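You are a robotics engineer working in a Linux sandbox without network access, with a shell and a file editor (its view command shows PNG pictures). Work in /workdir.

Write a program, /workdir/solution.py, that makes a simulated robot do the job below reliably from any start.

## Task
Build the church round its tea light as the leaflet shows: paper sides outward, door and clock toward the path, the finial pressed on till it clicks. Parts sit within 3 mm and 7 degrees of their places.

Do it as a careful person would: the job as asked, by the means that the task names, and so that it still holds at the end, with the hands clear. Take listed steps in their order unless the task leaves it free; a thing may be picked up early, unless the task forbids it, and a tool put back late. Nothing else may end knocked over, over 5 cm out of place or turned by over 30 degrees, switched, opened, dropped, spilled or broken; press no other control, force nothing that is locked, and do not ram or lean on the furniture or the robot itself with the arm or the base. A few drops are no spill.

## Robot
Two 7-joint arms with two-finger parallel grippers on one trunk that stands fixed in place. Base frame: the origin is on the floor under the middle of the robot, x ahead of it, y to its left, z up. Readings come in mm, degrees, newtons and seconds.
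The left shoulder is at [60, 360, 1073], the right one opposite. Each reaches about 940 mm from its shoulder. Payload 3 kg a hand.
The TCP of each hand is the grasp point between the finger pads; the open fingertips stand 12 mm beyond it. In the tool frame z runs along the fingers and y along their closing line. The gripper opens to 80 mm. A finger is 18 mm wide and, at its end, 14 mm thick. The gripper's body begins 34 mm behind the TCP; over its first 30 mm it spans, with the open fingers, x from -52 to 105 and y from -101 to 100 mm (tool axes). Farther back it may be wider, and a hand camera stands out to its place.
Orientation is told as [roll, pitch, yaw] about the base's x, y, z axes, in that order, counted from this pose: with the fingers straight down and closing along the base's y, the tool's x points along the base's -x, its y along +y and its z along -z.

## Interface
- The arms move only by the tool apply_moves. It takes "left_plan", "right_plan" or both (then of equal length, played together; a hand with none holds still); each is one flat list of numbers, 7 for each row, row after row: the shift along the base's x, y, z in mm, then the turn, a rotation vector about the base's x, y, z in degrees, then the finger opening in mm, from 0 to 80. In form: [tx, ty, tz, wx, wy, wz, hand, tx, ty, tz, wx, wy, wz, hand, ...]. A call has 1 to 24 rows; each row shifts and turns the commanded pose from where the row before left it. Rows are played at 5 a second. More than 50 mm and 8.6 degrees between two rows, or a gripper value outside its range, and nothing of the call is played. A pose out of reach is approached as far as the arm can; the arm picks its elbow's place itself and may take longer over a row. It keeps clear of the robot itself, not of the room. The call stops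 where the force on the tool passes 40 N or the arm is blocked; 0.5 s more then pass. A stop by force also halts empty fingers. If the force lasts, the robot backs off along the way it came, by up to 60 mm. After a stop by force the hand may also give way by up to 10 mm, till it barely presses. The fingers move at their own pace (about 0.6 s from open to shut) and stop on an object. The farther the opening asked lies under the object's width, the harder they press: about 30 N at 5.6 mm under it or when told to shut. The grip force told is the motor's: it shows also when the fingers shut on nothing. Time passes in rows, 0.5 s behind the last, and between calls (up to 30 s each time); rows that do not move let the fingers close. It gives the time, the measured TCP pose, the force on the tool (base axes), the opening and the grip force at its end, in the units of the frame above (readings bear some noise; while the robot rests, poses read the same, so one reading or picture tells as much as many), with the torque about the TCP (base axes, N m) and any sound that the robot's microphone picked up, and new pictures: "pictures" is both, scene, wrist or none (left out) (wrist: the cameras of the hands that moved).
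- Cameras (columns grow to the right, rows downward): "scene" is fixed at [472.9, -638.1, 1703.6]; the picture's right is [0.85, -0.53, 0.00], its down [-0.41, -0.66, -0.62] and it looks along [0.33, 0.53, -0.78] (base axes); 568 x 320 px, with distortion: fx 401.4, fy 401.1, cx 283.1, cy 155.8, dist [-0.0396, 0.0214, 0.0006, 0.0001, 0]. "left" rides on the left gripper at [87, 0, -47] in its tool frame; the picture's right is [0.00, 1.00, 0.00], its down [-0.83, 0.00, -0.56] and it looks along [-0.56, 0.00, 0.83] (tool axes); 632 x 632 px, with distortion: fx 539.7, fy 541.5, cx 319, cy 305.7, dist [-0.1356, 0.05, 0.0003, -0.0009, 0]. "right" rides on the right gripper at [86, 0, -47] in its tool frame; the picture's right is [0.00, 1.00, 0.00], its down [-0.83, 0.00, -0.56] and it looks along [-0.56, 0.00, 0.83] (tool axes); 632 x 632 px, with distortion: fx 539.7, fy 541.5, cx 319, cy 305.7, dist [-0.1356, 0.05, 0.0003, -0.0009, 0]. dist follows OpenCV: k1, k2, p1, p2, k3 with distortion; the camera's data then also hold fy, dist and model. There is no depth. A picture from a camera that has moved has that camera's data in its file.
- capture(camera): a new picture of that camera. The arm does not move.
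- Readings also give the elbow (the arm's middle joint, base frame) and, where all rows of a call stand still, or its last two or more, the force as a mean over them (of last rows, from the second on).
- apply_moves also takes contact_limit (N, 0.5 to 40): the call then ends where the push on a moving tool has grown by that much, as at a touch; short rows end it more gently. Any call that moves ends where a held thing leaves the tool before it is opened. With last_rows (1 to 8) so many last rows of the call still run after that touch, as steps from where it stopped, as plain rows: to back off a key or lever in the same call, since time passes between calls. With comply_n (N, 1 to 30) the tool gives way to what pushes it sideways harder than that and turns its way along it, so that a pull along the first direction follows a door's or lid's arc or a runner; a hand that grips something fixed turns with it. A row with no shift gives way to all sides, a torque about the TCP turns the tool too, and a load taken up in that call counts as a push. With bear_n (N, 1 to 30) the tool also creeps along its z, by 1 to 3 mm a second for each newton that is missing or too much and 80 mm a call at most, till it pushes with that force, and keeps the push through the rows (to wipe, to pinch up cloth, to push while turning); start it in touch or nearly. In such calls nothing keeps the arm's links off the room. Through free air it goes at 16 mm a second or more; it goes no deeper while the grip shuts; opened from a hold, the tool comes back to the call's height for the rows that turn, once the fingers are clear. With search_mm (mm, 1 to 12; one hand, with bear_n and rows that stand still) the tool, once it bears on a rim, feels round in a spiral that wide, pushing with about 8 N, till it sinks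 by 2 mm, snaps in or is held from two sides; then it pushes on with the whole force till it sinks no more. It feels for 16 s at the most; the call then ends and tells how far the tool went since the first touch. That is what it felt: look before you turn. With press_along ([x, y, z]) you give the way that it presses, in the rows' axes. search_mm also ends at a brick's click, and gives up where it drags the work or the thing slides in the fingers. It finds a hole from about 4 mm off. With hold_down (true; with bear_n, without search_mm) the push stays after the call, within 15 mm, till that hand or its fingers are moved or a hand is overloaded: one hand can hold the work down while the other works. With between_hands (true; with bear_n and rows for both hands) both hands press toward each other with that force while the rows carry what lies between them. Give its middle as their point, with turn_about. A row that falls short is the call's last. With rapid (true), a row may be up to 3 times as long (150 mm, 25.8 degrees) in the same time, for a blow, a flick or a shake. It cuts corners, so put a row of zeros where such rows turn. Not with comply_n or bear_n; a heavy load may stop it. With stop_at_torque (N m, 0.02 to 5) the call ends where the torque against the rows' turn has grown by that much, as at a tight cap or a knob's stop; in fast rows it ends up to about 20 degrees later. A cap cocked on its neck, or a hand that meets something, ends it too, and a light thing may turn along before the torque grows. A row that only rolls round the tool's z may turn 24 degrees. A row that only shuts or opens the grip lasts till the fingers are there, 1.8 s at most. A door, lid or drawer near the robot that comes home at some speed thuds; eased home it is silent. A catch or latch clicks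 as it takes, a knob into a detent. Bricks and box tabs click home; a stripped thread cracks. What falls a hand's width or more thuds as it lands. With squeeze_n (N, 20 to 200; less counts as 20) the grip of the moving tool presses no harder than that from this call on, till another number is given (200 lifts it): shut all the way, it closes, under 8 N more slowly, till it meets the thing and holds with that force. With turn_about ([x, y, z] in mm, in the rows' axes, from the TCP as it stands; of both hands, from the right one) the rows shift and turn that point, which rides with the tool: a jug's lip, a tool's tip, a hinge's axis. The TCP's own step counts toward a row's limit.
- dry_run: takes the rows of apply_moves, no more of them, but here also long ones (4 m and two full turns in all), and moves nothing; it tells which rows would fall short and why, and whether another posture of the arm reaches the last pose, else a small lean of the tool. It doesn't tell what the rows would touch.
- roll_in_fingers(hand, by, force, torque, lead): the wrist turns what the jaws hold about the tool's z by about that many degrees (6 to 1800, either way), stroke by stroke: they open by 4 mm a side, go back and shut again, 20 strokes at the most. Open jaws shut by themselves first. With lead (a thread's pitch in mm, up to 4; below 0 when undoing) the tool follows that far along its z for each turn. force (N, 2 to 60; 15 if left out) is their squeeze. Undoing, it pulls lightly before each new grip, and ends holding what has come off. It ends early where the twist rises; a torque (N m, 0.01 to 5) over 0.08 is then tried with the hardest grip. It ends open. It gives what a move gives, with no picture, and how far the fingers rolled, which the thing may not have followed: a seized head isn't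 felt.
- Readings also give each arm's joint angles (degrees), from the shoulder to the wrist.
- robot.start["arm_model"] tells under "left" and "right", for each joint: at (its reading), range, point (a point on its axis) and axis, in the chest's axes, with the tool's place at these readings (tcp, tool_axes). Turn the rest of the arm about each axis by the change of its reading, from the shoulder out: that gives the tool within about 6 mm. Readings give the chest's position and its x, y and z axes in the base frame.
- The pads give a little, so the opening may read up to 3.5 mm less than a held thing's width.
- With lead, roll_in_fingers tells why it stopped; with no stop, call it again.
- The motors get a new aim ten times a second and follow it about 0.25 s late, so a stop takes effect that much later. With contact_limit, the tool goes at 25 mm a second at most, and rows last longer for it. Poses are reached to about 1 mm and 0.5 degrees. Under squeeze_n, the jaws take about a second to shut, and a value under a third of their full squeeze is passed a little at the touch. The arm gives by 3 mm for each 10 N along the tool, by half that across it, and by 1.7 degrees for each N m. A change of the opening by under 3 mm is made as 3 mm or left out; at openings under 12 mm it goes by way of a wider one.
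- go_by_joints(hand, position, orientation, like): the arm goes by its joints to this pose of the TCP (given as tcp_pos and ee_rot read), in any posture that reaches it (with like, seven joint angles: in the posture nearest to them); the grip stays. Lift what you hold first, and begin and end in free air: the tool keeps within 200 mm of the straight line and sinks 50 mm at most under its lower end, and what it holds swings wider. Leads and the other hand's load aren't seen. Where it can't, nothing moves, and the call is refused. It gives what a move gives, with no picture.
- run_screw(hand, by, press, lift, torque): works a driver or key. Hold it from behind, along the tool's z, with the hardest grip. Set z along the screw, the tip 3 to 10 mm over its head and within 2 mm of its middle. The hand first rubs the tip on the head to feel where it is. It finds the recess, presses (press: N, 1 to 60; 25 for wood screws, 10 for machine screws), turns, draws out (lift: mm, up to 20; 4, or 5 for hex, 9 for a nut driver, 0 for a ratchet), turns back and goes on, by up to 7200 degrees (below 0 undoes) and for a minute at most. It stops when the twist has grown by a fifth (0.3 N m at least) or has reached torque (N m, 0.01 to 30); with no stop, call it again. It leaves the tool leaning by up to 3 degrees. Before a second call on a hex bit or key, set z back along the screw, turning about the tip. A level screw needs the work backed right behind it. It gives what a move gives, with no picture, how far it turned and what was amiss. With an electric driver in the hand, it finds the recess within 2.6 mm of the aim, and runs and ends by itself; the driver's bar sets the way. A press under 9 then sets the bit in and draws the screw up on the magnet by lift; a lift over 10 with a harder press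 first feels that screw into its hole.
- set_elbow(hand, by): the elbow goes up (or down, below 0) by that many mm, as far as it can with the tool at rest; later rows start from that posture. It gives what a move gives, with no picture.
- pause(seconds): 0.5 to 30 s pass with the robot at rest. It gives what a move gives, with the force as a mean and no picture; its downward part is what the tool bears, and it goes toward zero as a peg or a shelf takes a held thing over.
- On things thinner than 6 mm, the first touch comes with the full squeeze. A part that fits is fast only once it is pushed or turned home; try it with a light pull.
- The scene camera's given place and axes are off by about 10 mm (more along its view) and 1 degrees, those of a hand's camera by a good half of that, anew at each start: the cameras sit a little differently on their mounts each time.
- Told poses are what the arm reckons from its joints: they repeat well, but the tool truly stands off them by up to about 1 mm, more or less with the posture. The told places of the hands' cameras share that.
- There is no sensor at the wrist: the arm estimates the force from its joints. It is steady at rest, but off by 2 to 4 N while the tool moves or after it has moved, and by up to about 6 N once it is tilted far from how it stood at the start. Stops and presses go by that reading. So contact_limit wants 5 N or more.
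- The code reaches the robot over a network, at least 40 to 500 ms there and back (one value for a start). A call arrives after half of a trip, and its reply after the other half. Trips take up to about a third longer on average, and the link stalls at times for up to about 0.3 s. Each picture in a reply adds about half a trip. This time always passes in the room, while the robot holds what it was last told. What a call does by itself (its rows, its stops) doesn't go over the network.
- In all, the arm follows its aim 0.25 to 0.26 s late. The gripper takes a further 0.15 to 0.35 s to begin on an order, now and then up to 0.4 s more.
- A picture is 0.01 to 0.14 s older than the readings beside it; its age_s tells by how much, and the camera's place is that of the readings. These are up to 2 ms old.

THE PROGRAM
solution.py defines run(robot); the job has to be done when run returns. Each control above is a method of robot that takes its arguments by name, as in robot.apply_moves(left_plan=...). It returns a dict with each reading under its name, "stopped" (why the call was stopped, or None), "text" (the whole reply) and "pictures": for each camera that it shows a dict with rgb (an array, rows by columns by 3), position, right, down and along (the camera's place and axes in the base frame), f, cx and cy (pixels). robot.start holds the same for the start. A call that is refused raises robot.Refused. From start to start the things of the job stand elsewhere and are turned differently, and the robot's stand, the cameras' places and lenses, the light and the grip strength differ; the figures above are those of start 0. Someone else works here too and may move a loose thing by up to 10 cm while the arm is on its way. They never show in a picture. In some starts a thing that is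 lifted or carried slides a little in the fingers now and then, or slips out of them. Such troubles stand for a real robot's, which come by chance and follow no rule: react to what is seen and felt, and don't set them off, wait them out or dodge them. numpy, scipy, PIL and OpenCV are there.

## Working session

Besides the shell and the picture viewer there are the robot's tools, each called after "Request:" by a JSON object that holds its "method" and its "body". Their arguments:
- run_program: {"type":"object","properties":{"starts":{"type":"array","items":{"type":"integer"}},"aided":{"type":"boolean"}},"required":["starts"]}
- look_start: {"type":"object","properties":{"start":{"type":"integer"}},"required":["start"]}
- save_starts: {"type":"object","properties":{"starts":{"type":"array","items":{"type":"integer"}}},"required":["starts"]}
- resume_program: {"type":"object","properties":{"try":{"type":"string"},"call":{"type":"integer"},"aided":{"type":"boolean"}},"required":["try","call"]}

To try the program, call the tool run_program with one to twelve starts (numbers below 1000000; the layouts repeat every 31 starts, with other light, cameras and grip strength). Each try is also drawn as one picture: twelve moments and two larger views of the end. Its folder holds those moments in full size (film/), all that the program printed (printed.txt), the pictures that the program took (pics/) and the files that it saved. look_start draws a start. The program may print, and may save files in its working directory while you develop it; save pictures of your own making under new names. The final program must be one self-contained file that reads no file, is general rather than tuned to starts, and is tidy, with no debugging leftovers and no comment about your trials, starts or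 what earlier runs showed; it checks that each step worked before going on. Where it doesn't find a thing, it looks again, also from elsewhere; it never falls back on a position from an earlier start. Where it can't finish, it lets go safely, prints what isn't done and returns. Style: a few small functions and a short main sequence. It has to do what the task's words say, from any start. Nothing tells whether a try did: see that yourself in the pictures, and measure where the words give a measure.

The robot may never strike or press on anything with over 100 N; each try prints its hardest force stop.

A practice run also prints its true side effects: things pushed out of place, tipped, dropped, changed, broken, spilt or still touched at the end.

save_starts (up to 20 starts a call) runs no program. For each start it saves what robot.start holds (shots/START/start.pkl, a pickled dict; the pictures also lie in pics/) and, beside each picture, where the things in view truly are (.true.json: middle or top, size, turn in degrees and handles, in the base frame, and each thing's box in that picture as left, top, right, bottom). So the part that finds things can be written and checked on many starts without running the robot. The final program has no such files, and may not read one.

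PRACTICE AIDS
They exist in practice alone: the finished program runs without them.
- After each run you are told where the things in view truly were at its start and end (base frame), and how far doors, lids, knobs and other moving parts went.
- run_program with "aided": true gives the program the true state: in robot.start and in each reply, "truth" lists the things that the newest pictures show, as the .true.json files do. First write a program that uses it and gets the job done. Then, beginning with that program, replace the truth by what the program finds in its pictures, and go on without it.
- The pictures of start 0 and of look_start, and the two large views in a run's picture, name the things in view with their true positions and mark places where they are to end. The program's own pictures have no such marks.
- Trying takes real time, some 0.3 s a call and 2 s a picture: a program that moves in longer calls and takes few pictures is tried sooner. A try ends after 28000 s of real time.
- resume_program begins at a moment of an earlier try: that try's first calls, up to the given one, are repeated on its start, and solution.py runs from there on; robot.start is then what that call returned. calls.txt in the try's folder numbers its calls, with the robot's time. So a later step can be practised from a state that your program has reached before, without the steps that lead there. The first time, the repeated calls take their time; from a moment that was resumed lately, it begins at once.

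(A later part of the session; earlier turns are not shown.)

Request:
{"method": "run_program", "body": {"starts": [2,14,15,16,17,18,20,22]}}

```text
start 2: the program ran to its end; ended at 812 s after 533 calls; force stops 0; side effects: none; picture: runs/050_start2/film.png
truly, at the start (base frame, mm): church base middle [652.0, -32.0, 951.0], turned -90.0 degrees; battery tea light middle [707.0, -375.0, 928.0], turned 99.0 degrees; window wall middle [593.0, 178.0, 949.0], turned -93.0 degrees; window wall middle [635.0, 175.0, 949.0], turned -93.0 degrees; red door gable middle [677.0, 173.0, 975.0], turned -93.0 degrees; blue window gable middle [719.0, 171.0, 975.0], turned -93.0 degrees; church roof middle [748.0, -209.0, 955.0], turned -71.0 degrees; clock block middle [559.0, -210.0, 929.0], turned -61.0 degrees; belfry middle [575.0, -284.0, 934.0], turned 117.0 degrees; spire middle [660.0, -319.0, 941.0], turned 104.0 degrees; snowy tree middle [796.0, 113.0, 957.0], turned -48.0 degrees; snowy tree middle [754.0, 278.0, 957.0], turned -147.0 degrees; finial middle [817.0, -359.0, 919.0], turned -12.0 degrees; wall holder middle [656.0, 174.0, 919.0], turned -93.0 degrees; house ornament middle [551.0, 354.0, 919.0], turned -40.0 degrees
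truly, at the end (base frame, mm): church base middle [652.0, -32.0, 951.0], turned -90.0 degrees; window wall middle [652.0, -80.0, 963.0], turned 0.0 degrees; red door gable middle [600.0, -31.0, 989.0], turned -90.0 degrees; church roof middle [651.0, -31.0, 1040.0], turned -90.0 degrees; clock block middle [626.0, -32.0, 1097.0], turned -90.0 degrees; belfry middle [626.0, -31.0, 1132.0], turned -90.0 degrees; spire middle [626.0, -31.0, 1179.0], turned -91.0 degrees; snowy tree middle [622.0, 67.0, 970.0], turned -107.0 degrees; snowy tree middle [622.0, -130.0, 970.0], turned -89.0 degrees; finial middle [626.0, -31.0, 1218.0], turned -35.0 degrees; red mailer front wall middle [325.0, 558.0, 911.0], turned to 0.0 degrees (shut 90.0, open 0.0); red mailer right front ear middle [409.0, 475.0, 911.0], turned to -0.0 degrees (shut 90.0, open 0.0); red mailer middle [387.0, 620.0, 911.0], turned -45.0 degrees; red mailer right outer wall middle [480.0, 527.0, 911.0], turned to -0.0 degrees (shut 90.0, open 0.0); red mailer right wall top middle [507.0, 500.0, 911.0], turned to 0.0 degrees (shut 90.0, open 0.0); red mailer back wall middle [449.0, 683.0, 911.0], turned to -0.0 degrees (shut 90.0, open 0.0)
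truly, parts that move: red mailer front wall turns from 90 (shut) to 0 (open) degrees: 0 at the start, 0 to 0 on the way, 0 at the end; red mailer back wall turns from 90 (shut) to 0 (open) degrees: -0 at the start, -0 to -0 on the way, -0 at the end; red mailer right back ear turns from 90 (shut) to 0 (open) degrees: 0 at the start, 0 to 0 on the way, 0 at the end; red mailer right front ear turns from 90 (shut) to 0 (open) degrees: -0 at the start, -0 to -0 on the way, -0 at the end; red mailer right lid wing turns from 90 (shut) to 0 (open) degrees: 0 at the start, 0 to 0 on the way, 0 at the end; red mailer right outer wall turns from 90 (shut) to 0 (open) degrees: -0 at the start, -0 to -0 on the way, -0 at the end; red mailer right wall top turns from 90 (shut) to 0 (open) degrees: 0 at the start, 0 to 0 on the way, 0 at the end
  return _methods._mean(a, axis=axis, dtype=dtype,
  ret = ret.dtype.type(ret / rcount)

start 14: the program ran to its end; ended at 1255 s after 674 calls; force stops 0; side effects: none; picture: runs/050_start14/film.png
truly, at the start (base frame, mm): church base middle [652.0, -32.0, 951.0], turned -90.0 degrees; battery tea light middle [577.0, -199.0, 928.0], turned -41.0 degrees; window wall middle [589.0, 178.0, 949.0], turned -90.0 degrees; window wall middle [631.0, 178.0, 949.0], turned -90.0 degrees; red door gable middle [673.0, 178.0, 975.0], turned -90.0 degrees; blue window gable middle [715.0, 178.0, 975.0], turned -90.0 degrees; church roof middle [705.0, -244.0, 955.0], turned -90.0 degrees; clock block middle [622.0, -336.0, 929.0], turned -135.0 degrees; belfry middle [879.0, -309.0, 934.0], turned 73.0 degrees; spire middle [778.0, -453.0, 941.0], turned -109.0 degrees; snowy tree middle [891.0, 270.0, 957.0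], turned -126.0 degrees; snowy tree middle [811.0, 277.0, 957.0], turned 140.0 degrees; finial middle [775.0, -153.0, 919.0], turned -50.0 degrees; wall holder middle [652.0, 178.0, 919.0], turned -90.0 degrees; house ornament middle [552.0, 354.0, 919.0], turned -40.0 degrees; glitter tin middle [620.0, 422.0, 919.0], turned -45.0 degrees
truly, at the end (base frame, mm): church base middle [652.0, -32.0, 951.0], turned -90.0 degrees; window wall middle [652.0, -80.0, 963.0], turned 0.0 degrees; window wall middle [652.0, 16.0, 963.0], turned 180.0 degrees; red door gable middle [599.0, -32.0, 989.0], turned -90.0 degrees; church roof middle [652.0, -31.0, 1040.0], turned -90.0 degrees; clock block middle [627.0, -32.0, 1097.0], turned -90.0 degrees; belfry middle [627.0, -32.0, 1132.0], turned 0.0 degrees; spire middle [627.0, -31.0, 1179.0], turned -90.0 degrees; snowy tree middle [622.0, 66.0, 970.0], turned 128.0 degrees; snowy tree middle [621.0, -130.0, 970.0], turned -164.0 degrees; finial middle [627.0, -31.0, 1218.0], turned -35.0 degrees; red mailer right front ear middle [410.0, 475.0, 911.0], turned to -0.0 degrees (shut 90.0, open 0.0); red mailer right outer wall middle [480.0, 526.0, 911.0], turned to -0.0 degrees (shut 90.0, open 0.0); red mailer right wall top middle [507.0, 500.0, 911.0], turned to 0.0 degrees (shut 90.0, open 0.0); red mailer right inner wall middle [533.0, 474.0, 911.0], turned to 0.0 degrees (shut 90.0, open 0.0); red mailer right back ear middle [532.0, 597.0, 911.0], turned to 0.0 degrees (shut 90.0, open 0.0)
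truly, parts that move: red mailer right front ear turns from 90 (shut) to 0 (open) degrees: -0 at the start, -0 to -0 on the way, -0 at the end; red mailer right outer wall turns from 90 (shut) to 0 (open) degrees: -0 at the start, -0 to -0 on the way, -0 at the end; red mailer right wall top turns from 90 (shut) to 0 (open) degrees: 0 at the start, 0 to 0 on the way, 0 at the end; red mailer right inner wall turns from 90 (shut) to 0 (open) degrees: 0 at the start, 0 to 0 on the way, 0 at the end; red mailer front wall turns from 90 (shut) to 0 (open) degrees: 0 at the start, 0 to 0 on the way, 0 at the end; red mailer right back ear turns from 90 (shut) to 0 (open) degrees: 0 at the start, 0 to 0 on the way, 0 at the end
  return _methods._mean(a, axis=axis, dtype=dtype,
  ret = ret.dtype.type(ret / rcount)

start 15: the program ran to its end; ended at 879 s after 588 calls; force stops 0; side effects: none; picture: runs/050_start15/film.png
truly, at the start (base frame, mm): church base middle [723.0, -32.0, 951.0], turned -90.0 degrees; battery tea light middle [749.0, -378.0, 928.0], turned -21.0 degrees; window wall middle [719.0, 183.0, 949.0], turned -110.0 degrees; window wall middle [758.0, 169.0, 949.0], turned -110.0 degrees; red door gable middle [798.0, 154.0, 975.0], turned -110.0 degrees; blue window gable middle [837.0, 139.0, 975.0], turned -110.0 degrees; church roof middle [862.0, -318.0, 955.0], turned -38.0 degrees; clock block middle [813.0, -462.0, 929.0], turned -32.0 degrees; belfry middle [662.0, -349.0, 934.0], turned 86.0 degrees; spire middle [755.0, -263.0, 941.0], turned -85.0 degrees; snowy tree middle [843.0, 296.0, 957.0], turned -157.0 degrees; finial middle [728.0, -433.0, 919.0], turned 115.0 degrees; wall holder middle [778.0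, 161.0, 919.0], turned -110.0 degrees; house ornament middle [622.0, 354.0, 919.0], turned -40.0 degrees; glitter tin middle [691.0, 422.0, 919.0], turned -45.0 degrees; leaflet middle [1052.0, -45.0, 1043.0], turned -83.0 degrees
truly, at the end (base frame, mm): church base middle [722.0, -32.0, 951.0], turned -90.0 degrees; window wall middle [722.0, -80.0, 963.0], turned 0.0 degrees; red door gable middle [671.0, -32.0, 989.0], turned -90.0 degrees; church roof middle [723.0, -33.0, 1040.0], turned -90.0 degrees; clock block middle [697.0, -33.0, 1097.0], turned -90.0 degrees; belfry middle [697.0, -33.0, 1132.0], turned -1.0 degrees; spire middle [697.0, -33.0, 1179.0], turned -91.0 degrees; snowy tree middle [692.0, -130.0, 970.0], turned -90.0 degrees; snowy tree middle [692.0, 67.0, 970.0], turned 96.0 degrees; finial middle [697.0, -33.0, 1218.0], turned -148.0 degrees; red mailer front wall middle [395.0, 558.0, 911.0], turned to 0.0 degrees (shut 90.0, open 0.0); red mailer left front ear middle [312.0, 643.0, 911.0], turned to -0.0 degrees (shut 90.0, open 0.0); red mailer right front ear middle [480.0, 475.0, 911.0], turned to -0.0 degrees (shut 90.0, open 0.0); red mailer middle [457.0, 620.0, 911.0], turned -45.0 degrees; red mailer left outer wall middle [364.0, 714.0, 911.0], turned to -0.0 degrees (shut 90.0, open 0.0); red mailer left wall top middle [337.0, 740.0, 911.0], turned to 0.0 degrees (shut 90.0, open 0.0)
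truly, parts that move: red mailer left outer wall turns from 90 (shut) to 0 (open) degrees: -0 at the start, -0 to -0 on the way, -0 at the end; red mailer right front ear turns from 90 (shut) to 0 (open) degrees: -0 at the start, -0 to -0 on the way, -0 at the end; red mailer front wall turns from 90 (shut) to 0 (open) degrees: 0 at the start, 0 to 0 on the way, 0 at the end; red mailer back wall turns from 90 (shut) to 0 (open) degrees: -0 at the start, -0 to -0 on the way, -0 at the end; red mailer right inner wall turns from 90 (shut) to 0 (open) degrees: 0 at the start, 0 to 0 on the way, 0 at the end; red mailer right outer wall turns from 90 (shut) to 0 (open) degrees: -0 at the start, -0 to -0 on the way, -0 at the end; red mailer left front ear turns from 90 (shut) to 0 (open) degrees: -0 at the start, -0 to -0 on the way, -0 at the end; red mailer left wall top turns from 90 (shut) to 0 (open) degrees: 0 at the start, 0 to 0 on the way, 0 at the end
  return _methods._mean(a, axis=axis, dtype=dtype,
  ret = ret.dtype.type(ret / rcount)

start 16: the program ran to its end; ended at 1586 s after 843 calls; force stops 0; side effects: none; picture: runs/050_start16/film.png
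truly, at the start (base frame, mm): church base middle [687.0, -67.0, 951.0], turned -90.0 degrees; battery tea light middle [622.0, -239.0, 928.0], turned -45.0 degrees; window wall middle [632.0, 144.0, 949.0], turned -94.0 degrees; window wall middle [674.0, 141.0, 949.0], turned -94.0 degrees; red door gable middle [716.0, 138.0, 975.0], turned -94.0 degrees; blue window gable middle [758.0, 135.0, 975.0], turned -94.0 degrees; church roof middle [754.0, -293.0, 955.0], turned -57.0 degrees; clock block middle [836.0, -477.0, 929.0], turned -168.0 degrees; belfry middle [610.0, -310.0, 934.0], turned 42.0 degrees; spire middle [916.0, -375.0, 941.0], turned -97.0 degrees; snowy tree middle [819.0, 296.0, 957.0], turned 83.0 degrees; snowy tree middle [916.0, 212.0, 957.0], turned 9.0 degrees; finial middle [747.0, -469.0, 919.0], turned -113.0 degrees; wall holder middle [695.0, 139.0, 919.0], turned -94.0 degrees; house ornament middle [587.0, 318.0, 919.0], turned -40.0 degrees; glitter tin middle [655.0, 387.0, 919.0], turned -45.0 degrees
truly, at the end (base frame, mm): church base middle [687.0, -67.0, 951.0], turned -90.0 degrees; window wall middle [687.0, -115.0, 963.0], turned 0.0 degrees; red door gable middle [635.0, -67.0, 989.0], turned -90.0 degrees; church roof middle [687.0, -67.0, 1041.0], turned -90.0 degrees; clock block middle [662.0, -67.0, 1097.0], turned -90.0 degrees; belfry middle [662.0, -67.0, 1132.0], turned -90.0 degrees; spire middle [466.0, -684.0, 752.0], turned -59.0 degrees; snowy tree middle [819.0, 296.0, 957.0], turned 83.0 degrees; snowy tree middle [916.0, 212.0, 957.0], turned 9.0 degrees; finial middle [747.0, -469.0, 919.0], turned -113.0 degrees; red mailer front wall middle [360.0, 523.0, 911.0], turned to 0.0 degrees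 (shut 90.0, open 0.0); red mailer left front ear middle [277.0, 608.0, 911.0], turned to -0.0 degrees (shut 90.0, open 0.0); red mailer middle [422.0, 585.0, 911.0], turned -45.0 degrees; red mailer right front ear middle [445.0, 440.0, 911.0], turned to -0.0 degrees (shut 90.0, open 0.0); red mailer left outer wall middle [328.0, 679.0, 911.0], turned to -0.0 degrees (shut 90.0, open 0.0); red mailer left wall top middle [302.0, 705.0, 911.0], turned to 0.0 degrees (shut 90.0, open 0.0)
truly, parts that move: red mailer front wall turns from 90 (shut) to 0 (open) degrees: 0 at the start, 0 to 0 on the way, 0 at the end; red mailer left front ear turns from 90 (shut) to 0 (open) degrees: -0 at the start, -0 to -0 on the way, -0 at the end; red mailer right inner wall turns from 90 (shut) to 0 (open) degrees: 0 at the start, 0 to 0 on the way, 0 at the end; red mailer right outer wall turns from 90 (shut) to 0 (open) degrees: -0 at the start, -0 to -0 on the way, -0 at the end; red mailer right front ear turns from 90 (shut) to 0 (open) degrees: -0 at the start, -0 to -0 on the way, -0 at the end; red mailer back wall turns from 90 (shut) to 0 (open) degrees: -0 at the start, -0 to -0 on the way, -0 at the end; red mailer left outer wall turns from 90 (shut) to 0 (open) degrees: -0 at the start, -0 to -0 on the way, -0 at the end; red mailer left wall top turns from 90 (shut) to 0 (open) degrees: 0 at the start, 0 to 0 on the way, 0 at the end

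start 17: the program ran to its end; ended at 1146 s after 728 calls; force stops 0; side effects: none; picture: runs/050_start17/film.png
truly, at the start (base frame, mm): church base middle [687.0, -67.0, 951.0], turned -90.0 degrees; battery tea light middle [620.0, -252.0, 928.0], turned -51.0 degrees; window wall middle [655.0, 147.0, 949.0], turned -92.0 degrees; window wall middle [697.0, 146.0, 949.0], turned -92.0 degrees; red door gable middle [739.0, 145.0, 975.0], turned -92.0 degrees; blue window gable middle [781.0, 144.0, 975.0], turned -92.0 degrees; church roof middle [792.0, -301.0, 955.0], turned -77.0 degrees; clock block middle [827.0, -452.0, 929.0], turned 22.0 degrees; belfry middle [699.0, -429.0, 934.0], turned -28.0 degrees; spire middle [794.0, -503.0, 941.0], turned 62.0 degrees; snowy tree middle [724.0, 352.0, 957.0], turned -9.0 degrees; snowy tree middle [940.0, 248.0, 957.0], turned -70.0 degrees; finial middle [638.0, -342.0, 919.0], turned 95.0 degrees; wall holder middle [718.0, 145.0, 919.0], turned -92.0 degrees; house ornament middle [587.0, 318.0, 919.0], turned -40.0 degrees
truly, at the end (base frame, mm): church base middle [687.0, -68.0, 951.0], turned -90.0 degrees; window wall middle [687.0, -116.0, 963.0], turned 0.0 degrees; red door gable middle [636.0, -68.0, 989.0], turned -90.0 degrees; church roof middle [687.0, -68.0, 1040.0], turned -90.0 degrees; clock block middle [662.0, -68.0, 1097.0], turned -90.0 degrees; belfry middle [662.0, -68.0, 1132.0], turned 0.0 degrees; spire middle [662.0, -68.0, 1179.0], turned 90.0 degrees; snowy tree middle [657.0, 30.0, 970.0], turned 48.0 degrees; snowy tree middle [657.0, -165.0, 970.0], turned -27.0 degrees; finial middle [662.0, -68.0, 1218.0], turned -147.0 degrees
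truly, parts that move: red mailer right front ear turns from 90 (shut) to 0 (open) degrees: -0 at the start, -0 to -0 on the way, -0 at the end; red mailer front wall turns from 90 (shut) to 0 (open) degrees: 0 at the start, 0 to 0 on the way, 0 at the end; red mailer left front ear turns from 90 (shut) to 0 (open) degrees: -0 at the start, -0 to -0 on the way, -0 at the end; red mailer right outer wall turns from 90 (shut) to 0 (open) degrees: -0 at the start, -0 to -0 on the way, -0 at the end; red mailer right wall top turns from 90 (shut) to 0 (open) degrees: 0 at the start, 0 to 0 on the way, 0 at the end; red mailer right inner wall turns from 90 (shut) to 0 (open) degrees: 0 at the start, 0 to 0 on the way, 0 at the end
  return _methods._mean(a, axis=axis, dtype=dtype,
  ret = ret.dtype.type(ret / rcount)

start 18: the program ran to its end; ended at 897 s after 576 calls; force stops 0; side effects: none; picture: runs/050_start18/film.png
truly, at the start (base frame, mm): church base middle [652.0, -32.0, 951.0], turned -90.0 degrees; battery tea light middle [566.0, -221.0, 928.0], turned 119.0 degrees; window wall middle [600.0, 167.0, 949.0], turned -55.0 degrees; window wall middle [634.0, 191.0, 949.0], turned -55.0 degrees; red door gable middle [669.0, 215.0, 975.0], turned -55.0 degrees; blue window gable middle [704.0, 239.0, 975.0], turned -55.0 degrees; church roof middle [808.0, -334.0, 955.0], turned 125.0 degrees; clock block middle [633.0, -307.0, 929.0], turned -118.0 degrees; belfry middle [736.0, -420.0, 934.0], turned 149.0 degrees; spire middle [747.0, -185.0, 941.0], turned 41.0 degrees; snowy tree middle [712.0, 369.0, 957.0], turned -141.0 degrees; snowy tree middle [821.0, 311.0, 957.0], turned 150.0 degrees; finial middle [737.0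, -250.0, 919.0], turned -92.0 degrees; wall holder middle [652.0, 203.0, 919.0], turned -55.0 degrees; house ornament middle [551.0, 354.0, 919.0], turned -40.0 degrees; glitter tin middle [620.0, 422.0, 919.0], turned -45.0 degrees
truly, at the end (base frame, mm): church base middle [652.0, -32.0, 951.0], turned -90.0 degrees; window wall middle [651.0, -79.0, 963.0], turned 0.0 degrees; red door gable middle [600.0, -32.0, 989.0], turned -90.0 degrees; church roof middle [652.0, -32.0, 1040.0], turned -90.0 degrees; clock block middle [627.0, -31.0, 1097.0], turned -90.0 degrees; belfry middle [627.0, -31.0, 1132.0], turned 90.0 degrees; spire middle [627.0, -31.0, 1179.0], turned -90.0 degrees; snowy tree middle [622.0, -130.0, 970.0], turned -80.0 degrees; snowy tree middle [622.0, 66.0, 970.0], turned 45.0 degrees; finial middle [627.0, -31.0, 1218.0], turned -42.0 degrees; red mailer right outer wall middle [480.0, 527.0, 911.0], turned to -0.0 degrees (shut 90.0, open 0.0); red mailer right wall top middle [507.0, 500.0, 911.0], turned to 0.0 degrees (shut 90.0, open 0.0); red mailer right inner wall middle [533.0, 474.0, 911.0], turned to 0.0 degrees (shut 90.0, open 0.0); red mailer right back ear middle [532.0, 598.0, 911.0], turned to 0.0 degrees (shut 90.0, open 0.0)
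truly, parts that move: red mailer right inner wall turns from 90 (shut) to 0 (open) degrees: 0 at the start, 0 to 0 on the way, 0 at the end; red mailer right outer wall turns from 90 (shut) to 0 (open) degrees: -0 at the start, -0 to -0 on the way, -0 at the end; red mailer right wall top turns from 90 (shut) to 0 (open) degrees: 0 at the start, 0 to 0 on the way, 0 at the end; red mailer front wall turns from 90 (shut) to 0 (open) degrees: 0 at the start, 0 to 0 on the way, 0 at the end; red mailer right front ear turns from 90 (shut) to 0 (open) degrees: -0 at the start, -0 to -0 on the way, -0 at the end; red mailer right back ear turns from 90 (shut) to 0 (open) degrees: 0 at the start, 0 to 0 on the way, 0 at the end
  return _methods._mean(a, axis=axis, dtype=dtype,
  ret = ret.dtype.type(ret / rcount)

start 20: the program ran to its end; ended at 883 s after 531 calls; force stops 0; side effects: none; picture: runs/050_start20/film.png
truly, at the start (base frame, mm): church base middle [652.0, -32.0, 951.0], turned -90.0 degrees; battery tea light middle [587.0, -204.0, 928.0], turned -45.0 degrees; window wall middle [654.0, 202.0, 949.0], turned -108.0 degrees; window wall middle [693.0, 188.0, 949.0], turned -108.0 degrees; red door gable middle [733.0, 175.0, 975.0], turned -108.0 degrees; blue window gable middle [773.0, 162.0, 975.0], turned -108.0 degrees; church roof middle [717.0, -245.0, 955.0], turned -81.0 degrees; clock block middle [597.0, -300.0, 929.0], turned -83.0 degrees; belfry middle [828.0, -325.0, 934.0], turned 92.0 degrees; spire middle [660.0, -371.0, 941.0], turned 65.0 degrees; snowy tree middle [832.0, 288.0, 957.0], turned 171.0 degrees; snowy tree middle [752.0, 371.0, 957.0], turned 131.0 degrees; finial middle [700.0, -420.0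, 919.0], turned 90.0 degrees; red mailer middle [387.0, 620.0, 911.0], turned -45.0 degrees; red mailer right outer wall middle [480.0, 526.0, 911.0], turned to -0.0 degrees (shut 90.0, open 0.0); red mailer right front ear middle [410.0, 475.0, 911.0], turned to -0.0 degrees (shut 90.0, open 0.0)
truly, at the end (base frame, mm): church base middle [652.0, -32.0, 951.0], turned -90.0 degrees; window wall middle [651.0, -80.0, 963.0], turned 0.0 degrees; red door gable middle [599.0, -32.0, 989.0], turned -90.0 degrees; church roof middle [652.0, -32.0, 1040.0], turned -90.0 degrees; clock block middle [627.0, -32.0, 1097.0], turned -90.0 degrees; belfry middle [627.0, -32.0, 1132.0], turned 0.0 degrees; spire middle [626.0, -32.0, 1179.0], turned -90.0 degrees; snowy tree middle [622.0, 66.0, 970.0], turned 62.0 degrees; snowy tree middle [621.0, -129.0, 970.0], turned -166.0 degrees; finial middle [626.0, -32.0, 1218.0], turned -157.0 degrees; red mailer front wall middle [325.0, 558.0, 911.0], turned to 0.0 degrees (shut 90.0, open 0.0); red mailer right front ear middle [410.0, 475.0, 911.0], turned to -0.0 degrees (shut 90.0, open 0.0); red mailer middle [387.0, 620.0, 911.0], turned -45.0 degrees; red mailer left front ear middle [242.0, 643.0, 911.0], turned to -0.0 degrees (shut 90.0, open 0.0); red mailer right outer wall middle [480.0, 526.0, 911.0], turned to -0.0 degrees (shut 90.0, open 0.0); red mailer right wall top middle [507.0, 500.0, 911.0], turned to 0.0 degrees (shut 90.0, open 0.0)
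truly, parts that move: red mailer right outer wall turns from 90 (shut) to 0 (open) degrees: -0 at the start, -0 to -0 on the way, -0 at the end; red mailer right front ear turns from 90 (shut) to 0 (open) degrees: -0 at the start, -0 to -0 on the way, -0 at the end; red mailer front wall turns from 90 (shut) to 0 (open) degrees: 0 at the start, 0 to 0 on the way, 0 at the end; red mailer right inner wall turns from 90 (shut) to 0 (open) degrees: 0 at the start, 0 to 0 on the way, 0 at the end; red mailer right wall top turns from 90 (shut) to 0 (open) degrees: 0 at the start, 0 to 0 on the way, 0 at the end; red mailer left front ear turns from 90 (shut) to 0 (open) degrees: -0 at the start, -0 to -0 on the way, -0 at the end
  return _methods._mean(a, axis=axis, dtype=dtype,
  ret = ret.dtype.type(ret / rcount)

start 22: the program ran to its end; ended at 895 s after 516 calls; force stops 0; side effects: none; picture: runs/050_start22/film.png
truly, at the start (base frame, mm): church base middle [652.0, -32.0, 951.0], turned -90.0 degrees; battery tea light middle [587.0, -204.0, 928.0], turned -45.0 degrees; window wall middle [589.0, 178.0, 949.0], turned -90.0 degrees; window wall middle [631.0, 178.0, 949.0], turned -90.0 degrees; red door gable middle [673.0, 178.0, 975.0], turned -90.0 degrees; blue window gable middle [715.0, 178.0, 975.0], turned -90.0 degrees; church roof middle [747.0, -229.0, 955.0], turned -103.0 degrees; clock block middle [657.0, -315.0, 929.0], turned 159.0 degrees; belfry middle [567.0, -265.0, 934.0], turned 89.0 degrees; spire middle [822.0, -373.0, 941.0], turned -134.0 degrees; snowy tree middle [820.0, 231.0, 957.0], turned 10.0 degrees; snowy tree middle [777.0, 298.0, 957.0], turned 31.0 degrees; finial middle [739.0,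 -451.0, 919.0], turned -175.0 degrees; wall holder middle [652.0, 178.0, 919.0], turned -90.0 degrees; house ornament middle [551.0, 354.0, 919.0], turned -40.0 degrees
truly, at the end (base frame, mm): church base middle [652.0, -32.0, 951.0], turned -90.0 degrees; window wall middle [652.0, -80.0, 963.0], turned 0.0 degrees; window wall middle [652.0, 16.0, 963.0], turned -180.0 degrees; red door gable middle [600.0, -32.0, 989.0], turned -90.0 degrees; church roof middle [652.0, -32.0, 1040.0], turned -90.0 degrees; clock block middle [627.0, -32.0, 1097.0], turned -91.0 degrees; belfry middle [627.0, -32.0, 1132.0], turned 90.0 degrees; spire middle [627.0, -31.0, 1179.0], turned -90.0 degrees; snowy tree middle [622.0, 66.0, 970.0], turned -81.0 degrees; snowy tree middle [622.0, -130.0, 970.0], turned 93.0 degrees; finial middle [627.0, -31.0, 1218.0], turned -153.0 degrees
truly, parts that move: red mailer front wall turns from 90 (shut) to 0 (open) degrees: 0 at the start, 0 to 0 on the way, 0 at the end; red mailer right front ear turns from 90 (shut) to 0 (open) degrees: -0 at the start, -0 to -0 on the way, -0 at the end; red mailer right inner wall turns from 90 (shut) to 0 (open) degrees: 0 at the start, 0 to 0 on the way, 0 at the end
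  return _methods._mean(a, axis=axis, dtype=dtype,
  ret = ret.dtype.type(ret / rcount)
```

```bash
cd /workdir; python3 sm.py 050; grep -n "mean()" src/*.py
```

```text
050_start14:
  tea light@51l0|gone finial 1.0 0.45 0.45 True|!59 a part has been moved|r.82|c19:.86 t94 [765 -140 920] >91l0|gone finial 1.0 0.57 0.39 True|!99 a part has been moved|r.84|c22:.88 t94 [765 -141 920] >131l0|gone finial 1.0 0.51 0.29 True|!139 a part has been moved|r.81|c25:.87 t94 [765 -140 920] >171l0 snap cpu151
050_start15:
  blue gable@176r60 via >222l38 snap cpu76
050_start16:
  roof@236r0|!250 slip|r.91|c41:.93 t0 [749 -293 910] >280r0
  spire@385r30|!401 it has slid in the fingers|replan spire 403 0.32 0|!404 slip|r.25|r.23|r.34|r.18|r.23|r.19|r.19|r.26|r.28|r.22|r.34|r.2|r.25|r.24|r.35|!625 the spire is nowhere to be seen|r.25|r.21|r.36|r.18|r.26|r.23|r.17|r.27|r.29|r.2|r.32|r.19|r.26|r.23|r.36|!841 the spire is nowhere to be seen|Not done: spire, finial, first tree, second tree (spire: the spire is nowhere to be seen). cpu404
050_start17:
  tea light@60r0|!78 slip|r.91|c19:.91 t0 [678 -114 930] >108r0
  blue gable@223l15 via|rim 0.29 7.1 >282l30
  spire@457r30|!468 slip|r.93|c62:.94 t0 [794 -500 910] >497r30 snap
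  first tree@577l35|!599 slip|r.73|c74:.74 t71 [761 317 920] >625l35 cpu150
050_start18:
  roof@236r0|gone finial 1.0 0.59 0.5 True|!245 a part has been moved|r.78|c41:.77 t94 [737 -235 920] >274r0 snap cpu99
050_start2: snap cpu77
050_start20: snap cpu79
050_start22: snap cpu74
src/p4_find.py:81:            scores.append(view.tint(paint)[y, x].mean())
```

```bash
cd /workdir && awk '$1>=386 && $1<=412 || /SLID|OFF|MOVED|HEARD/' runs/050_start16/moves.txt | grep -v "^   truth" | cut -c1-330 | tail -40; grep -n -A14 "plan spire" runs/050_start16/log.txt | cut -c1-200 | head -40; sed -n 66,100p src/p4_find.py
```

```text
386 apply right 636.1 [661.2, -65.8, 1188.5] [0.0, 1.3, 179.8] [26.1, 20.5, 0.2, 73.7, -0.7, 84.5, -153.5] 50.3 [0.5, -0.4, 0.3]  
387 go_by right 637.6 [661.5, -65.5, 1238.3] [0.0, 1.4, 179.8] [25.8, 23.3, 0.6, 62.1, -0.8, 93.4, -153.5] 50.3 [-0.1, -0.4, 0.1]  
388 go_by right 640.2 [909.2, -371.1, 1113.0] [-0.1, 30.0, 172.8] [-0.7, 43.4, 0.8, 58.3, -5.2, 48.5, -170.7] 50.3 [-0.1, -0.3, 0.3]  
389 go_by right 641.9 [909.5, -372.9, 1062.2] [-0.1, 30.0, 172.8] [-1.1, 44.4, 1.0, 64.0, -5.8, 41.9, -170.2] 50.3 [0.3, 0.4, 0.4]  
390 apply right 645.3 [909.8, -372.6, 992.4] [-0.1, 30.0, 172.8] [-1.3, 47.9, 1.1, 68.3, -6.9, 34.1, -168.9] 50.3 [0.4, 0.6, -0.1]  
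391 apply right 646.3 [909.8, -372.5, 992.7] [-0.1, 30.0, 172.8] [-1.3, 47.8, 1.1, 68.3, -6.9, 34.1, -168.9] 50.3 [0.4, 0.5, -0.2]  
392 apply right 648.2 [907.6, -372.9, 972.5] [-0.1, 30.0, 172.8] [-1.4, 48.7, 1.0, 69.8, -7.3, 31.8, -168.6] 50.3 [-0.5, -1.4, -0.3]  
393 apply right 650.4 [907.6, -372.7, 933.1] [-0.1, 30.0, 172.8] [-1.4, 51.9, 1.0, 70.2, -7.9, 28.3, -167.9] 50.3 [-1.2, -1.4, 1.2]  
394 apply right 651.4 [907.4, -372.8, 927.3] [-0.1, 30.0, 172.8] [-1.4, 52.4, 1.0, 70.2, -8.1, 27.8, -167.7] 50.3 [-0.7, -0.9, 0.8]  
395 apply right 653.1 [907.4, -372.8, 927.3] [-0.1, 30.0, 172.8] [-1.4, 52.4, 1.0, 70.2, -8.1, 27.8, -167.7] 33.7 [-0.6, -0.9, 0.7]  
396 apply right 655.1 [907.2, -373.3, 992.6] [-0.1, 30.0, 172.8] [-2.1, 47.2, 2.2, 69.4, -8.2, 33.8, -168.3] 33.7 [-0.1, -0.4, -0.8]  
397 apply right 656.9 [907.5, -373.2, 1062.4] [0.4, 29.9, 173.1] [-2.4, 43.9, 3.0, 64.8, -8.4, 41.9, -168.9] 33.2 [0.9, -1.5, -0.5]  
398 go_by right 658.4 [907.3, -373.4, 1112.6] [0.4, 29.9, 173.1] [-2.6, 43.1, 3.7, 58.9, -8.2, 48.5, -169.7] 33.2 [-0.2, -1.8, -0.6]  
399 go_by right 661.1 [653.2, -65.9, 1238.7] [0.0, 29.9, -180.0] [27.2, 3.1, 2.2, 99.2, -18.1, 52.5, -142.8] 33.2 [-0.1, -1.2, 1.1]  
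400 go_by right 662.8 [652.6, -65.8, 1189.2] [0.0, 29.9, -180.0] [26.8, 3.6, 2.2, 105.6, -19.9, 45.8, -140.3] 33.2 [-0.6, -0.9, -0.5]  
401 apply right 663.8 [652.6, -65.8, 1189.1] [0.0, 29.9, -180.0] [26.8, 3.6, 2.2, 105.6, -19.9, 45.8, -140.3] 33.2 [-0.6, -1.0, -0.5]  
402 apply right 665.4 [652.8, -65.6, 1218.6] [0.0, 29.9, -180.0] [26.7, 3.2, 2.5, 101.9, -18.7, 49.8, -141.8] 33.2 [-0.3, -2.1, -1.1]  
403 apply right 666.4 [652.8, -65.6, 1218.4] [0.0, 29.9, -180.0] [26.8, 3.2, 2.5, 102.0, -18.8, 49.7, -141.8] 33.2 [-0.4, -2.0, -1.0]  
404 go_by right 670.1 [904.2, -367.0, 1125.3] [0.2, 24.9, 173.2] [0.1, 47.4, 0.0, 47.4, -3.6, 60.5, -171.9] 0.0 [-1.7, -1.9, -0.5] thud, thud stopped (right hand): the held thing left the tool; the commanded pose is now the measured
405 apply right 671.1 [903.8, -366.5, 1125.7] [0.2, 24.9, 173.2] [0.1, 47.3, 0.1, 47.5, -3.6, 60.6, -171.9] 10.0 [-2.6, -0.6, -1.0] thud 
406 apply right 672.6 [903.5, -366.4, 1154.9] [0.2, 24.8, 173.2] [0.1, 50.7, 0.3, 37.2, -3.6, 67.5, -172.3] 10.0 [-0.6, -0.6, -1.1]  
407 apply right 674.4 [903.5, -366.4, 1155.3] [0.2, 24.9, 173.2] [0.1, 50.6, 0.2, 37.2, -3.6, 67.5, -172.3] 80.0 [-0.7, -0.2, -0.8]  
408 go_by right 676.9 [890.2, -326.2, 1141.3] [-14.0, 17.4, 124.4] [3.9, 48.0, -0.2, 42.6, -7.6, 68.6, -121.3] 80.0 [-1.3, -0.9, -1.0]  
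409 go_by right 678.9 [875.4, -288.7, 1128.3] [-19.4, 5.9, 78.8] [8.1, 47.3, -1.4, 44.3, -10.9, 71.9, -70.6] 80.0 [-2.1, -1.4, -0.3]  
410 go_by right 680.9 [856.8, -253.8, 1117.2] [-19.6, -5.9, 34.4] [12.4, 45.0, -2.7, 49.1, -14.3, 73.1, -20.0] 80.0 [-0.3, -1.3, -0.9]  
411 go_by right 682.9 [837.0, -222.9, 1107.8] [-14.0, -17.1, -11.3] [17.4, 43.7, -5.3, 52.2, -16.8, 75.4, 30.4] 80.0 [-1.1, 0.5, -0.9]  
412 go_by right 684.9 [815.2, -194.2, 1100.8] [0.1, -25.0, -60.0] [19.4, 41.7, -2.2, 56.2, -23.5, 77.5, 82.0] 80.0 [1.0, -0.6, 1.3]  
99:plan spire 385 r 0.31 30.0 False
100-  54 measure 0.96 0.84 [2.  0.1] 
101-   grip 33.7 
102-  55 hold 0.2 [-0.4  0.2 -0.1] 
103-  56 hold 0.6 [-1.9 11.2  5.6] 
104-TROUBLE spire 401 it has slid in the fingers
105-  57 hold 0.57 [-1.5 10.7  5.2] 
106:replan spire 403 0.32 0
107-  HEARD thud, thud 404
108-TROUBLE spire 404 it slipped out of the fingers
109-  HEARD thud 405
110-   stock finial 3.0 1.0 0.76 False 
111-  58 rummage 0.25 
112-  59 rummage 0.23 
113-  60 rummage 0.34 
114-  61 rummage 0.18 
115-   stock finial 3.0 1.0 0.78 False 
116-  62 rummage 0.23 
117-   stock finial 3.0 1.0 0.83 False 
118-  63 rummage 0.19 
119-   stock finial 3.0 1.0 0.8 False 
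120-  64 rummage 0.19 


def facing(eye, shape, T):
    """Those dots of the last mark on the front of a shape standing at T that face an eye."""
    dots = carry(T, shape.dots[shape.marks[-1].paint])
    return dots[unit(eye - dots) @ T[:3, 1] < -0.22]


def painted(views, shape, T, others):
    """How well its last mark shows on the front of a shape standing at T; below 0 if no picture shows that place."""
    scores, paint = [], shape.marks[-1].paint
    for view in views:
        dots = facing(view.camera[:3, 3], shape, T)
        x, y = np.rint(view.project(dots[view.free(dots, others)])).astype(int).T
        if len(x) > 0.25 * len(shape.dots[paint]):
            scores.append(view.tint(paint)[y, x].mean())
    note("painted", "", scores=scores)
    return np.percentile(scores, 75) if scores else -1


def apart(shape, T, others):
    """Whether a shape at T is another thing than those that are known already."""
    return all(np.linalg.norm(carry(T, shape.middle) - carry(at, other.middle)) > 24 for other, at in others)


def judge(views, shape, T, others, slack=LEVEL):
    """The merit, from 0 to about 1, and the pose of the fit that starts at T."""
    T, share = fit(views, shape, T, level_pivot(shape, T), slack, others)
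    paint, halo, sight = likeness(views, shape, T, others)
    return (share + paint - halo) / 2 * min(1, sight / (0.1 if shape is LEAFLET else 0.4)), T


def locate(views, shape, guesses, others, spans, slack=LEVEL):
    """The merit and the pose that are best within spans (per axis of a level frame) of the guesses."""
    pivot, coarse = level_pivot(shape, guesses[0]), max(1, max(spans[:3]) / 8)
```

```bash
cd /workdir && grep -h -B2 -A6 "has slid" runs/04*/log.txt runs/03[5-9]*/log.txt runs/050*/log.txt | grep -v "stock\|HEARD\|down\|mouth" | cut -c1-130 | head -150; sed -n 40,64p src/p4_find.py
```

```text
   grip 5.6 
  25 hold 0.7 [-0.2  0.2  0.8] 
TROUBLE first window wall 123 it has slid in the fingers
  26 hold 0.97 [ 1.4  0.3 -0. ] 
replan first window wall 132 2.85 None
  27 hold 0.73 [-0.1 -0.5  0.7] 
  28 measure 0.9 0.9 [1.2 0. ] 
--
  SLID [ -4.4   0.6 -19.6] tilt 3 0
  23 hold 0.63 [-0.5  1.7 -1.1] 
TROUBLE first window wall 117 it has slid in the fingers
  24 hold 0.98 [-10.8  14.6  -3.4] 
  SLID [ 12.6   0.2 -15.2] tilt 33 30
CRASH d(robot))
         ~~~~~~~~~^^^^^^^^^^^^^^^
  File "solution.py", line 1863, in run
    build(bench)
--
  57 hold 0.28 [-0.4  0.2  0.6] 
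  58 hold 0.82 [1.1 2.8 8. ] 
TROUBLE finial 447 it has slid in the fingers
  59 hold 0.81 [1.1 2.9 8.4] 
  SLID [-1.   1.9 -3.2] tilt 7 0
replan finial 449 4.4 None
  60 hold 0.71 [ 0.  -0.  -0.4] 
  61 measure 0.77 0.0 [0.5 0.3] 
--
  55 hold 0.2 [-0.4  0.2 -0.1] 
  56 hold 0.6 [-1.9 11.2  5.6] 
TROUBLE spire 401 it has slid in the fingers
  57 hold 0.57 [-1.5 10.7  5.2] 
replan spire 403 0.32 0
TROUBLE spire 404 it slipped out of the fingers

def best_views(views, point, others, count=3):
    """The views that show a point best: near, unhidden and well inside the picture."""
    def merit(view):
        margin = (view.size / 2 - abs(view.project(point[None])[0] - view.size / 2)).min()
        return min(margin, 90) * (0.2 + view.free(point[None], others)[0]) / np.linalg.norm(view.camera[:3, 3] - point)
    return sorted((view for view in views if merit(view) > 0), key=lambda view: -merit(view))[:count]


def likeness(views, shape, T, others):
    """How well the paints show on a shape standing at T, how much its paint shows round it,
    and the share of it that the best view has in sight."""
    matches, halo, sight = collections.defaultdict(list), [], 0
    for view in views:
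        shown = []
        for paint, dots in shape.dots.items():
            dots = carry(T, dots[~shape.hides(carry(inv(T), view.camera[:3, 3]), dots)])
            free = view.free(dots, others)
            x, y = np.rint(view.project(dots[free])).astype(int).T
            matches[paint] += view.tint(paint)[y, x].tolist()
            shown += free.tolist()
        away, sight = cv2.distanceTransform(1 - view.cover([(shape, T)]), cv2.DIST_L2, 3), max(sight, np.mean(shown))
        halo += view.tint(shape.paint)[(away > 4) & (away < 12) & view.vacant(others)].tolist()
    weights = {paint: len(match) ** 0.25 for paint, match in matches.items() if len(match) > 5}
    inside = sum(weight * np.mean(matches[paint]) for paint, weight in weights.items())
```

```bash
cd /workdir && cat src/p3_view.py | sed -n 1,214p
```

```text
# ---------------------------------------------------------------- pictures and edge fitting

NUDGES = [twist(0.1 * axis) for axis in np.eye(6)]
PAINTS = {"white": ((-0.04, 0.05), (-0.1, 0.05), (0.9, 9)),
          "paper": ((-0.01, 0.07), (-0.16, -0.02), (0.5, 9)),
          "dial": ((-0.02, 0.22), (-0.28, 0.02), (0.3, 9)),
          "wood": ((0.08, 0.25), (-0.36, -0.17), (0.2, 9)),
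          "gold": ((0.08, 0.3), (-1.3, -0.42), (0.1, 9)),
          "red": ((0.45, 1.3), (-0.15, 0.15), (-0.1, 9)),
          "green": ((-0.55, -0.28), (-0.25, -0.08), (0.1, 9)),
          "blue": ((-0.6, -0.1), (0.2, 0.9), (-0.2, 9)),
          "bristle": ((-0.05, 0.07), (-0.1, 0.03), (0.35, 1.25))}


def disc(radius):
    return cv2.getStructuringElement(cv2.MORPH_ELLIPSE, (2 * radius + 1,) * 2)


class View:
    """One picture, from a camera at tool @ mount. Blinds are the placed shapes of the fingers before it."""

    def __init__(self, picture, tool, mount, blinds):
        self.tool, self.mount, self.blinds = tool, mount, blinds
        self.focal = np.array([picture["f"], picture.get("fy", picture["f"])], float)
        self.centre = np.array([picture["cx"], picture["cy"]], float)
        self.dist = np.array(picture.get("dist", np.zeros(5)), float)
        self.rgb = np.asarray(picture["rgb"], np.uint8)
        self.size = np.array(self.rgb.shape[1::-1])
        self.grains, self.tints = {}, {}

    @property
    def camera(self):
        return self.tool @ self.mount

    def lens(self, points):
        x, y = (points[:, :2] / np.maximum(points[:, 2:], 1)).T.clip(-1.3, 1.3)
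        k1, k2, p1, p2, k3 = self.dist
        r = x * x + y * y
        scale = 1 + r * (k1 + r * (k2 + r * k3))
        bent = [x * scale + 2 * p1 * x * y + p2 * (r + 2 * x * x), y * scale + p1 * (r + 2 * y * y) + 2 * p2 * x * y]
        return np.column_stack(bent) * self.focal + self.centre

    def project(self, points):
        return self.lens(carry(inv(self.camera), points))

    def inside(self, pixels, border=3):
        return ((pixels >= border) & (pixels <= self.size - 1 - border)).all(1)

    def rays(self, pixels):
        plain = (np.asarray(pixels, float).reshape(-1, 1, 2) - self.centre) / self.focal
        plain = cv2.undistortPoints(plain, np.eye(3), self.dist)[:, 0]
        return np.column_stack([plain, np.ones(len(plain))]) @ self.camera[:3, :3].T

    def ground(self, pixels, z):
        """Where the sight lines of pixels meet the level z."""
        eye, rays = self.camera[:3, 3], self.rays(pixels)
        return eye + rays * ((z - eye[2]) / np.minimum(rays[:, 2:], -1e-3))

    def free(self, points, others=()):
        """Which points lie in the picture with neither the hand nor one of the other things before them."""
        return self.inside(self.project(points)) & unhidden(self.camera[:3, 3], points, self.blinds + list(others))

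    def edges(self, shape, T, others=()):
        """The visible edge points of a shape: index, pixel and the edge's normal in the picture."""
        index = shape.showing(carry(inv(T), self.camera[:3, 3]))
        index = index[self.free(carry(T, shape.points[index]), others)]
        pixels = self.project(carry(T, shape.points[index]))
        along = self.project(carry(T, shape.points[index] + 0.2 * shape.along[index])) - pixels
        return index, pixels, unit(along)[:, ::-1] * [1, -1]

    def cover(self, placed):
        """The pixels that placed shapes take up."""
        mask = np.zeros(self.rgb.shape[:2], np.uint8)
        for shape, T in placed:
            for solid in shape.solids:
                corners = carry(inv(self.camera) @ T, solid.corners)
                if corners[:, 2].min() > 1:
                    cv2.fillConvexPoly(mask, cv2.convexHull(np.rint(self.lens(corners)).astype(np.int32)), 1)
        return mask

    def vacant(self, others):
        """The pixels well clear of the hand and the other things."""
        return cv2.dilate(self.cover(self.blinds + list(others)), np.ones((7, 7), np.uint8)) == 0

    def colours(self):
        """Per pixel, the logarithms of redness, blueness and brightness against the dark counter."""
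        image = cv2.GaussianBlur(self.rgb.astype(np.float32), (0, 0), 1) + 8
        level = image.mean(2)
        image = np.log(image / np.median(image[level <= np.percentile(level, 40)], axis=0))
        return np.dstack([image[..., 0] - image[..., 1], image[..., 2] - image[..., 1], image.max(2)])

    def tint(self, paint):
        """Per pixel, how well it matches a paint, from 0 to 1."""
        if paint not in self.tints:
            low, high = np.array(PAINTS[paint], np.float32).T
            miss = np.maximum(low - self.colours, self.colours - high).clip(0) / np.float32([0.04, 0.05, 0.2])
            match = np.exp(-np.square(miss).sum(2))
            if paint == "bristle":
                level = self.colours[..., 2]
                rough = cv2.medianBlur(abs(level - cv2.GaussianBlur(level, (0, 0), 2.5)), 5)
                match *= np.clip(cv2.GaussianBlur(rough, (0, 0), 3) / 0.016 - 0.4, 0, 1)
                match = cv2.morphologyEx(cv2.medianBlur(match, 5), cv2.MORPH_OPEN, disc(6))
            self.tints = dict([*self.tints.items()][-2:] + [(paint, match)])
        return self.tints[paint]

    def grain(self, blur):
        """Per pixel, the direction of the colour steps near it as a doubled-angle vector of length 0 to 1."""
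        if blur not in self.grains:
            image = cv2.GaussianBlur(np.sqrt(self.rgb.astype(np.float32) + 20) * 24, (0, 0), 1.0)
            x, y = (cv2.Sobel(image, -1, *axis, scale=1 / 8) for axis in ((1, 0), (0, 1)))
            tensor = np.dstack([(x * x - y * y).sum(2), (2 * x * y).sum(2), (x * x + y * y).sum(2)])
            tensor = cv2.GaussianBlur(tensor[..., :2] / (tensor[..., 2:] + 20), (0, 0), blur)
            self.grains = {blur: tensor * max(1, blur / 1.5)}
        return self.grains[blur]

    def steps(self, pixels, normals, reach):
        """The three strongest colour steps across each edge point: offsets in pixels, and strengths."""
        offsets = np.arange(-reach - 2.5, reach + 2.6, 0.5)
        image, profile = self.rgb.astype(np.float32), 0
        for side in (-1.2, 0, 1.2):
            middle = pixels + side * normals[:, ::-1] * [1, -1]
            where = (middle[:, None] + offsets[:, None] * normals[:, None]).astype(np.float32)
            profile = profile + cv2.remap(image, where, None, cv2.INTER_LINEAR, borderMode=cv2.BORDER_REPLICATE) / 3
        slope = np.linalg.norm(gaussian_filter1d(profile, 1.3, axis=1, order=1), axis=2) * 2
        before, here, after = slope[:, 3:-5], slope[:, 4:-4], slope[:, 5:-3]
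        peaks = np.where((here > before) & (here >= after), here, 0)
        where = offsets[4:-4] + 0.25 * (before - after) / np.minimum(before - 2 * here + after, -1e-6)
        best = np.argsort(-peaks, axis=1)[:, :3]
        return np.take_along_axis(where, best, 1), np.take_along_axis(peaks, best, 1)


def pixel_slopes(view, points, axes):
    """How the pixels of points move per unit of each part of a twist about the given axes, a pose."""
    pixels, local = view.project(points), carry(inv(axes), points)
    return np.array([view.project(carry(axes @ nudge, local)) - pixels for nudge in NUDGES]) / 0.1


def match_edges(view, shape, T, axes, reach, others):
    """Per visible edge point: how a twist moves it across its edge, its miss in pixels, and a weight."""
    index, pixels, normals = view.edges(shape, T, others)
    if len(index) < 4:
        return np.zeros((0, 6)), np.zeros(0), np.zeros(0)
    offsets, strengths = view.steps(pixels, normals, reach)
    trust = np.clip((strengths - 2.5) / 10, 0, 1) * (strengths / (strengths[:, :1] + 1e-6)) ** 0.5
    weights = trust / (1 + (offsets / (0.4 * reach)) ** 2) ** 2
    best = weights.argmax(1)[:, None]
    slopes = (pixel_slopes(view, carry(T, shape.points[index]), axes) * normals).sum(2).T
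    return slopes, np.take_along_axis(offsets, best, 1)[:, 0], np.take_along_axis(weights, best, 1)[:, 0]


def fit(views, shape, T, pivot, slack, others=(), reaches=(6, 4, 3, 2, 2)):
    """Slide a shape's edges onto the pictures. Slack is how far it may stray, per axis of the pivot, a frame
    that rides on the shape. Gives the pose and the share of the visible edge that was found there."""
    stiffness, strayed = 1 / np.square(np.array(slack, float)), np.zeros(6)
    for reach in reaches:
        matches = [match_edges(view, shape, T, T @ pivot, reach, others) for view in views]
        slopes, misses, weights = (np.concatenate(part) for part in zip(*matches))
        if len(misses) < 8:
            return T, 0.0
        robust = weights
        for _ in range(4):
            weighted = slopes.T * robust
            step = np.linalg.solve(weighted @ slopes + np.diag(stiffness), weighted @ misses - stiffness * strayed)
            robust = weights / (1 + ((misses - slopes @ step) / (0.3 * reach)) ** 2)
        T, strayed = T @ pivot @ twist(step) @ inv(pivot), strayed + step
    return T, float(np.mean((weights > 0.03) & (abs(misses - slopes @ step) < 1.2)))


def grid(spans, step):
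    """All twists within the half widths given per axis; step is one number or one per axis."""
    axes = [np.linspace(-half, half, 2 * int(np.ceil(half / size)) + 1)
            for half, size in zip(spans, np.broadcast_to(step, 6))]
    return np.stack(np.meshgrid(*axes), -1).reshape(-1, 6)


def search(views, shape, guesses, pivot, twists, blur=2.0, others=(), keep=3, paint=False):
    """The poses, among the guesses moved by the small twists, that lie best along the pictures' edges
    and, if asked, on the shape's paint."""
    def sample(view, image, points, weights, T):
        pixels, slopes = view.project(carry(T, points)), pixel_slopes(view, carry(T, points), T @ pivot)
        places = (np.float32(pixels + np.tensordot(batch, slopes, 1)) for batch in batches)
        values = (cv2.remap(image, where, None, cv2.INTER_NEAREST, borderMode=cv2.BORDER_REPLICATE) for where in places)
        return np.concatenate([np.tensordot(value, weights, weights.ndim) for value in values])

    found, dots = [], shape.dots[shape.paint]
    dots, batches = dots[::len(dots) // 60 + 1], np.array_split(twists, len(twists) // 1000 + 1)
    for T in guesses:
        total, count = np.zeros(len(twists)), 0
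        for view in views:
            index, _, normals = view.edges(shape, T, others)
            some = np.unique(np.linspace(0, len(index) - 1, min(len(index), 160)).astype(int))
            (x, y), count = normals[some].T, count + len(some)
            if len(some):
                total += sample(view, view.grain(blur), shape.points[index[some]], np.c_[x * x - y * y, 2 * x * y], T)
            if paint:
                total += sample(view, view.tint(shape.paint), dots, np.full(len(dots), len(some) / len(dots)), T)
        for _ in range(keep if len(guesses) < 4 else 1):
            best = total.argmax()
            found.append((total[best] / (count + 10), T @ pivot @ twist(twists[best]) @ inv(pivot)))
            total[np.linalg.norm(twists - twists[best], axis=1) < 3] = -1e3
    return [T for _, T in sorted(found, key=first, reverse=True)[:keep]]


def best_fit(views, shape, starts, pivot, slack, others=(), reaches=(6, 4, 3, 2, 2)):
    return max((fit(views, shape, T, pivot, slack, others, reaches) for T in starts), key=lambda pair: pair[1])


def level_pivot(shape, T):
    """A frame in the middle of a shape that is level when the shape stands at T."""
    pivot = pose(shape.middle)
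    if lean(T) > 20:
        pivot[:3, :3] = T[:3, :3].T
    return pivot
```

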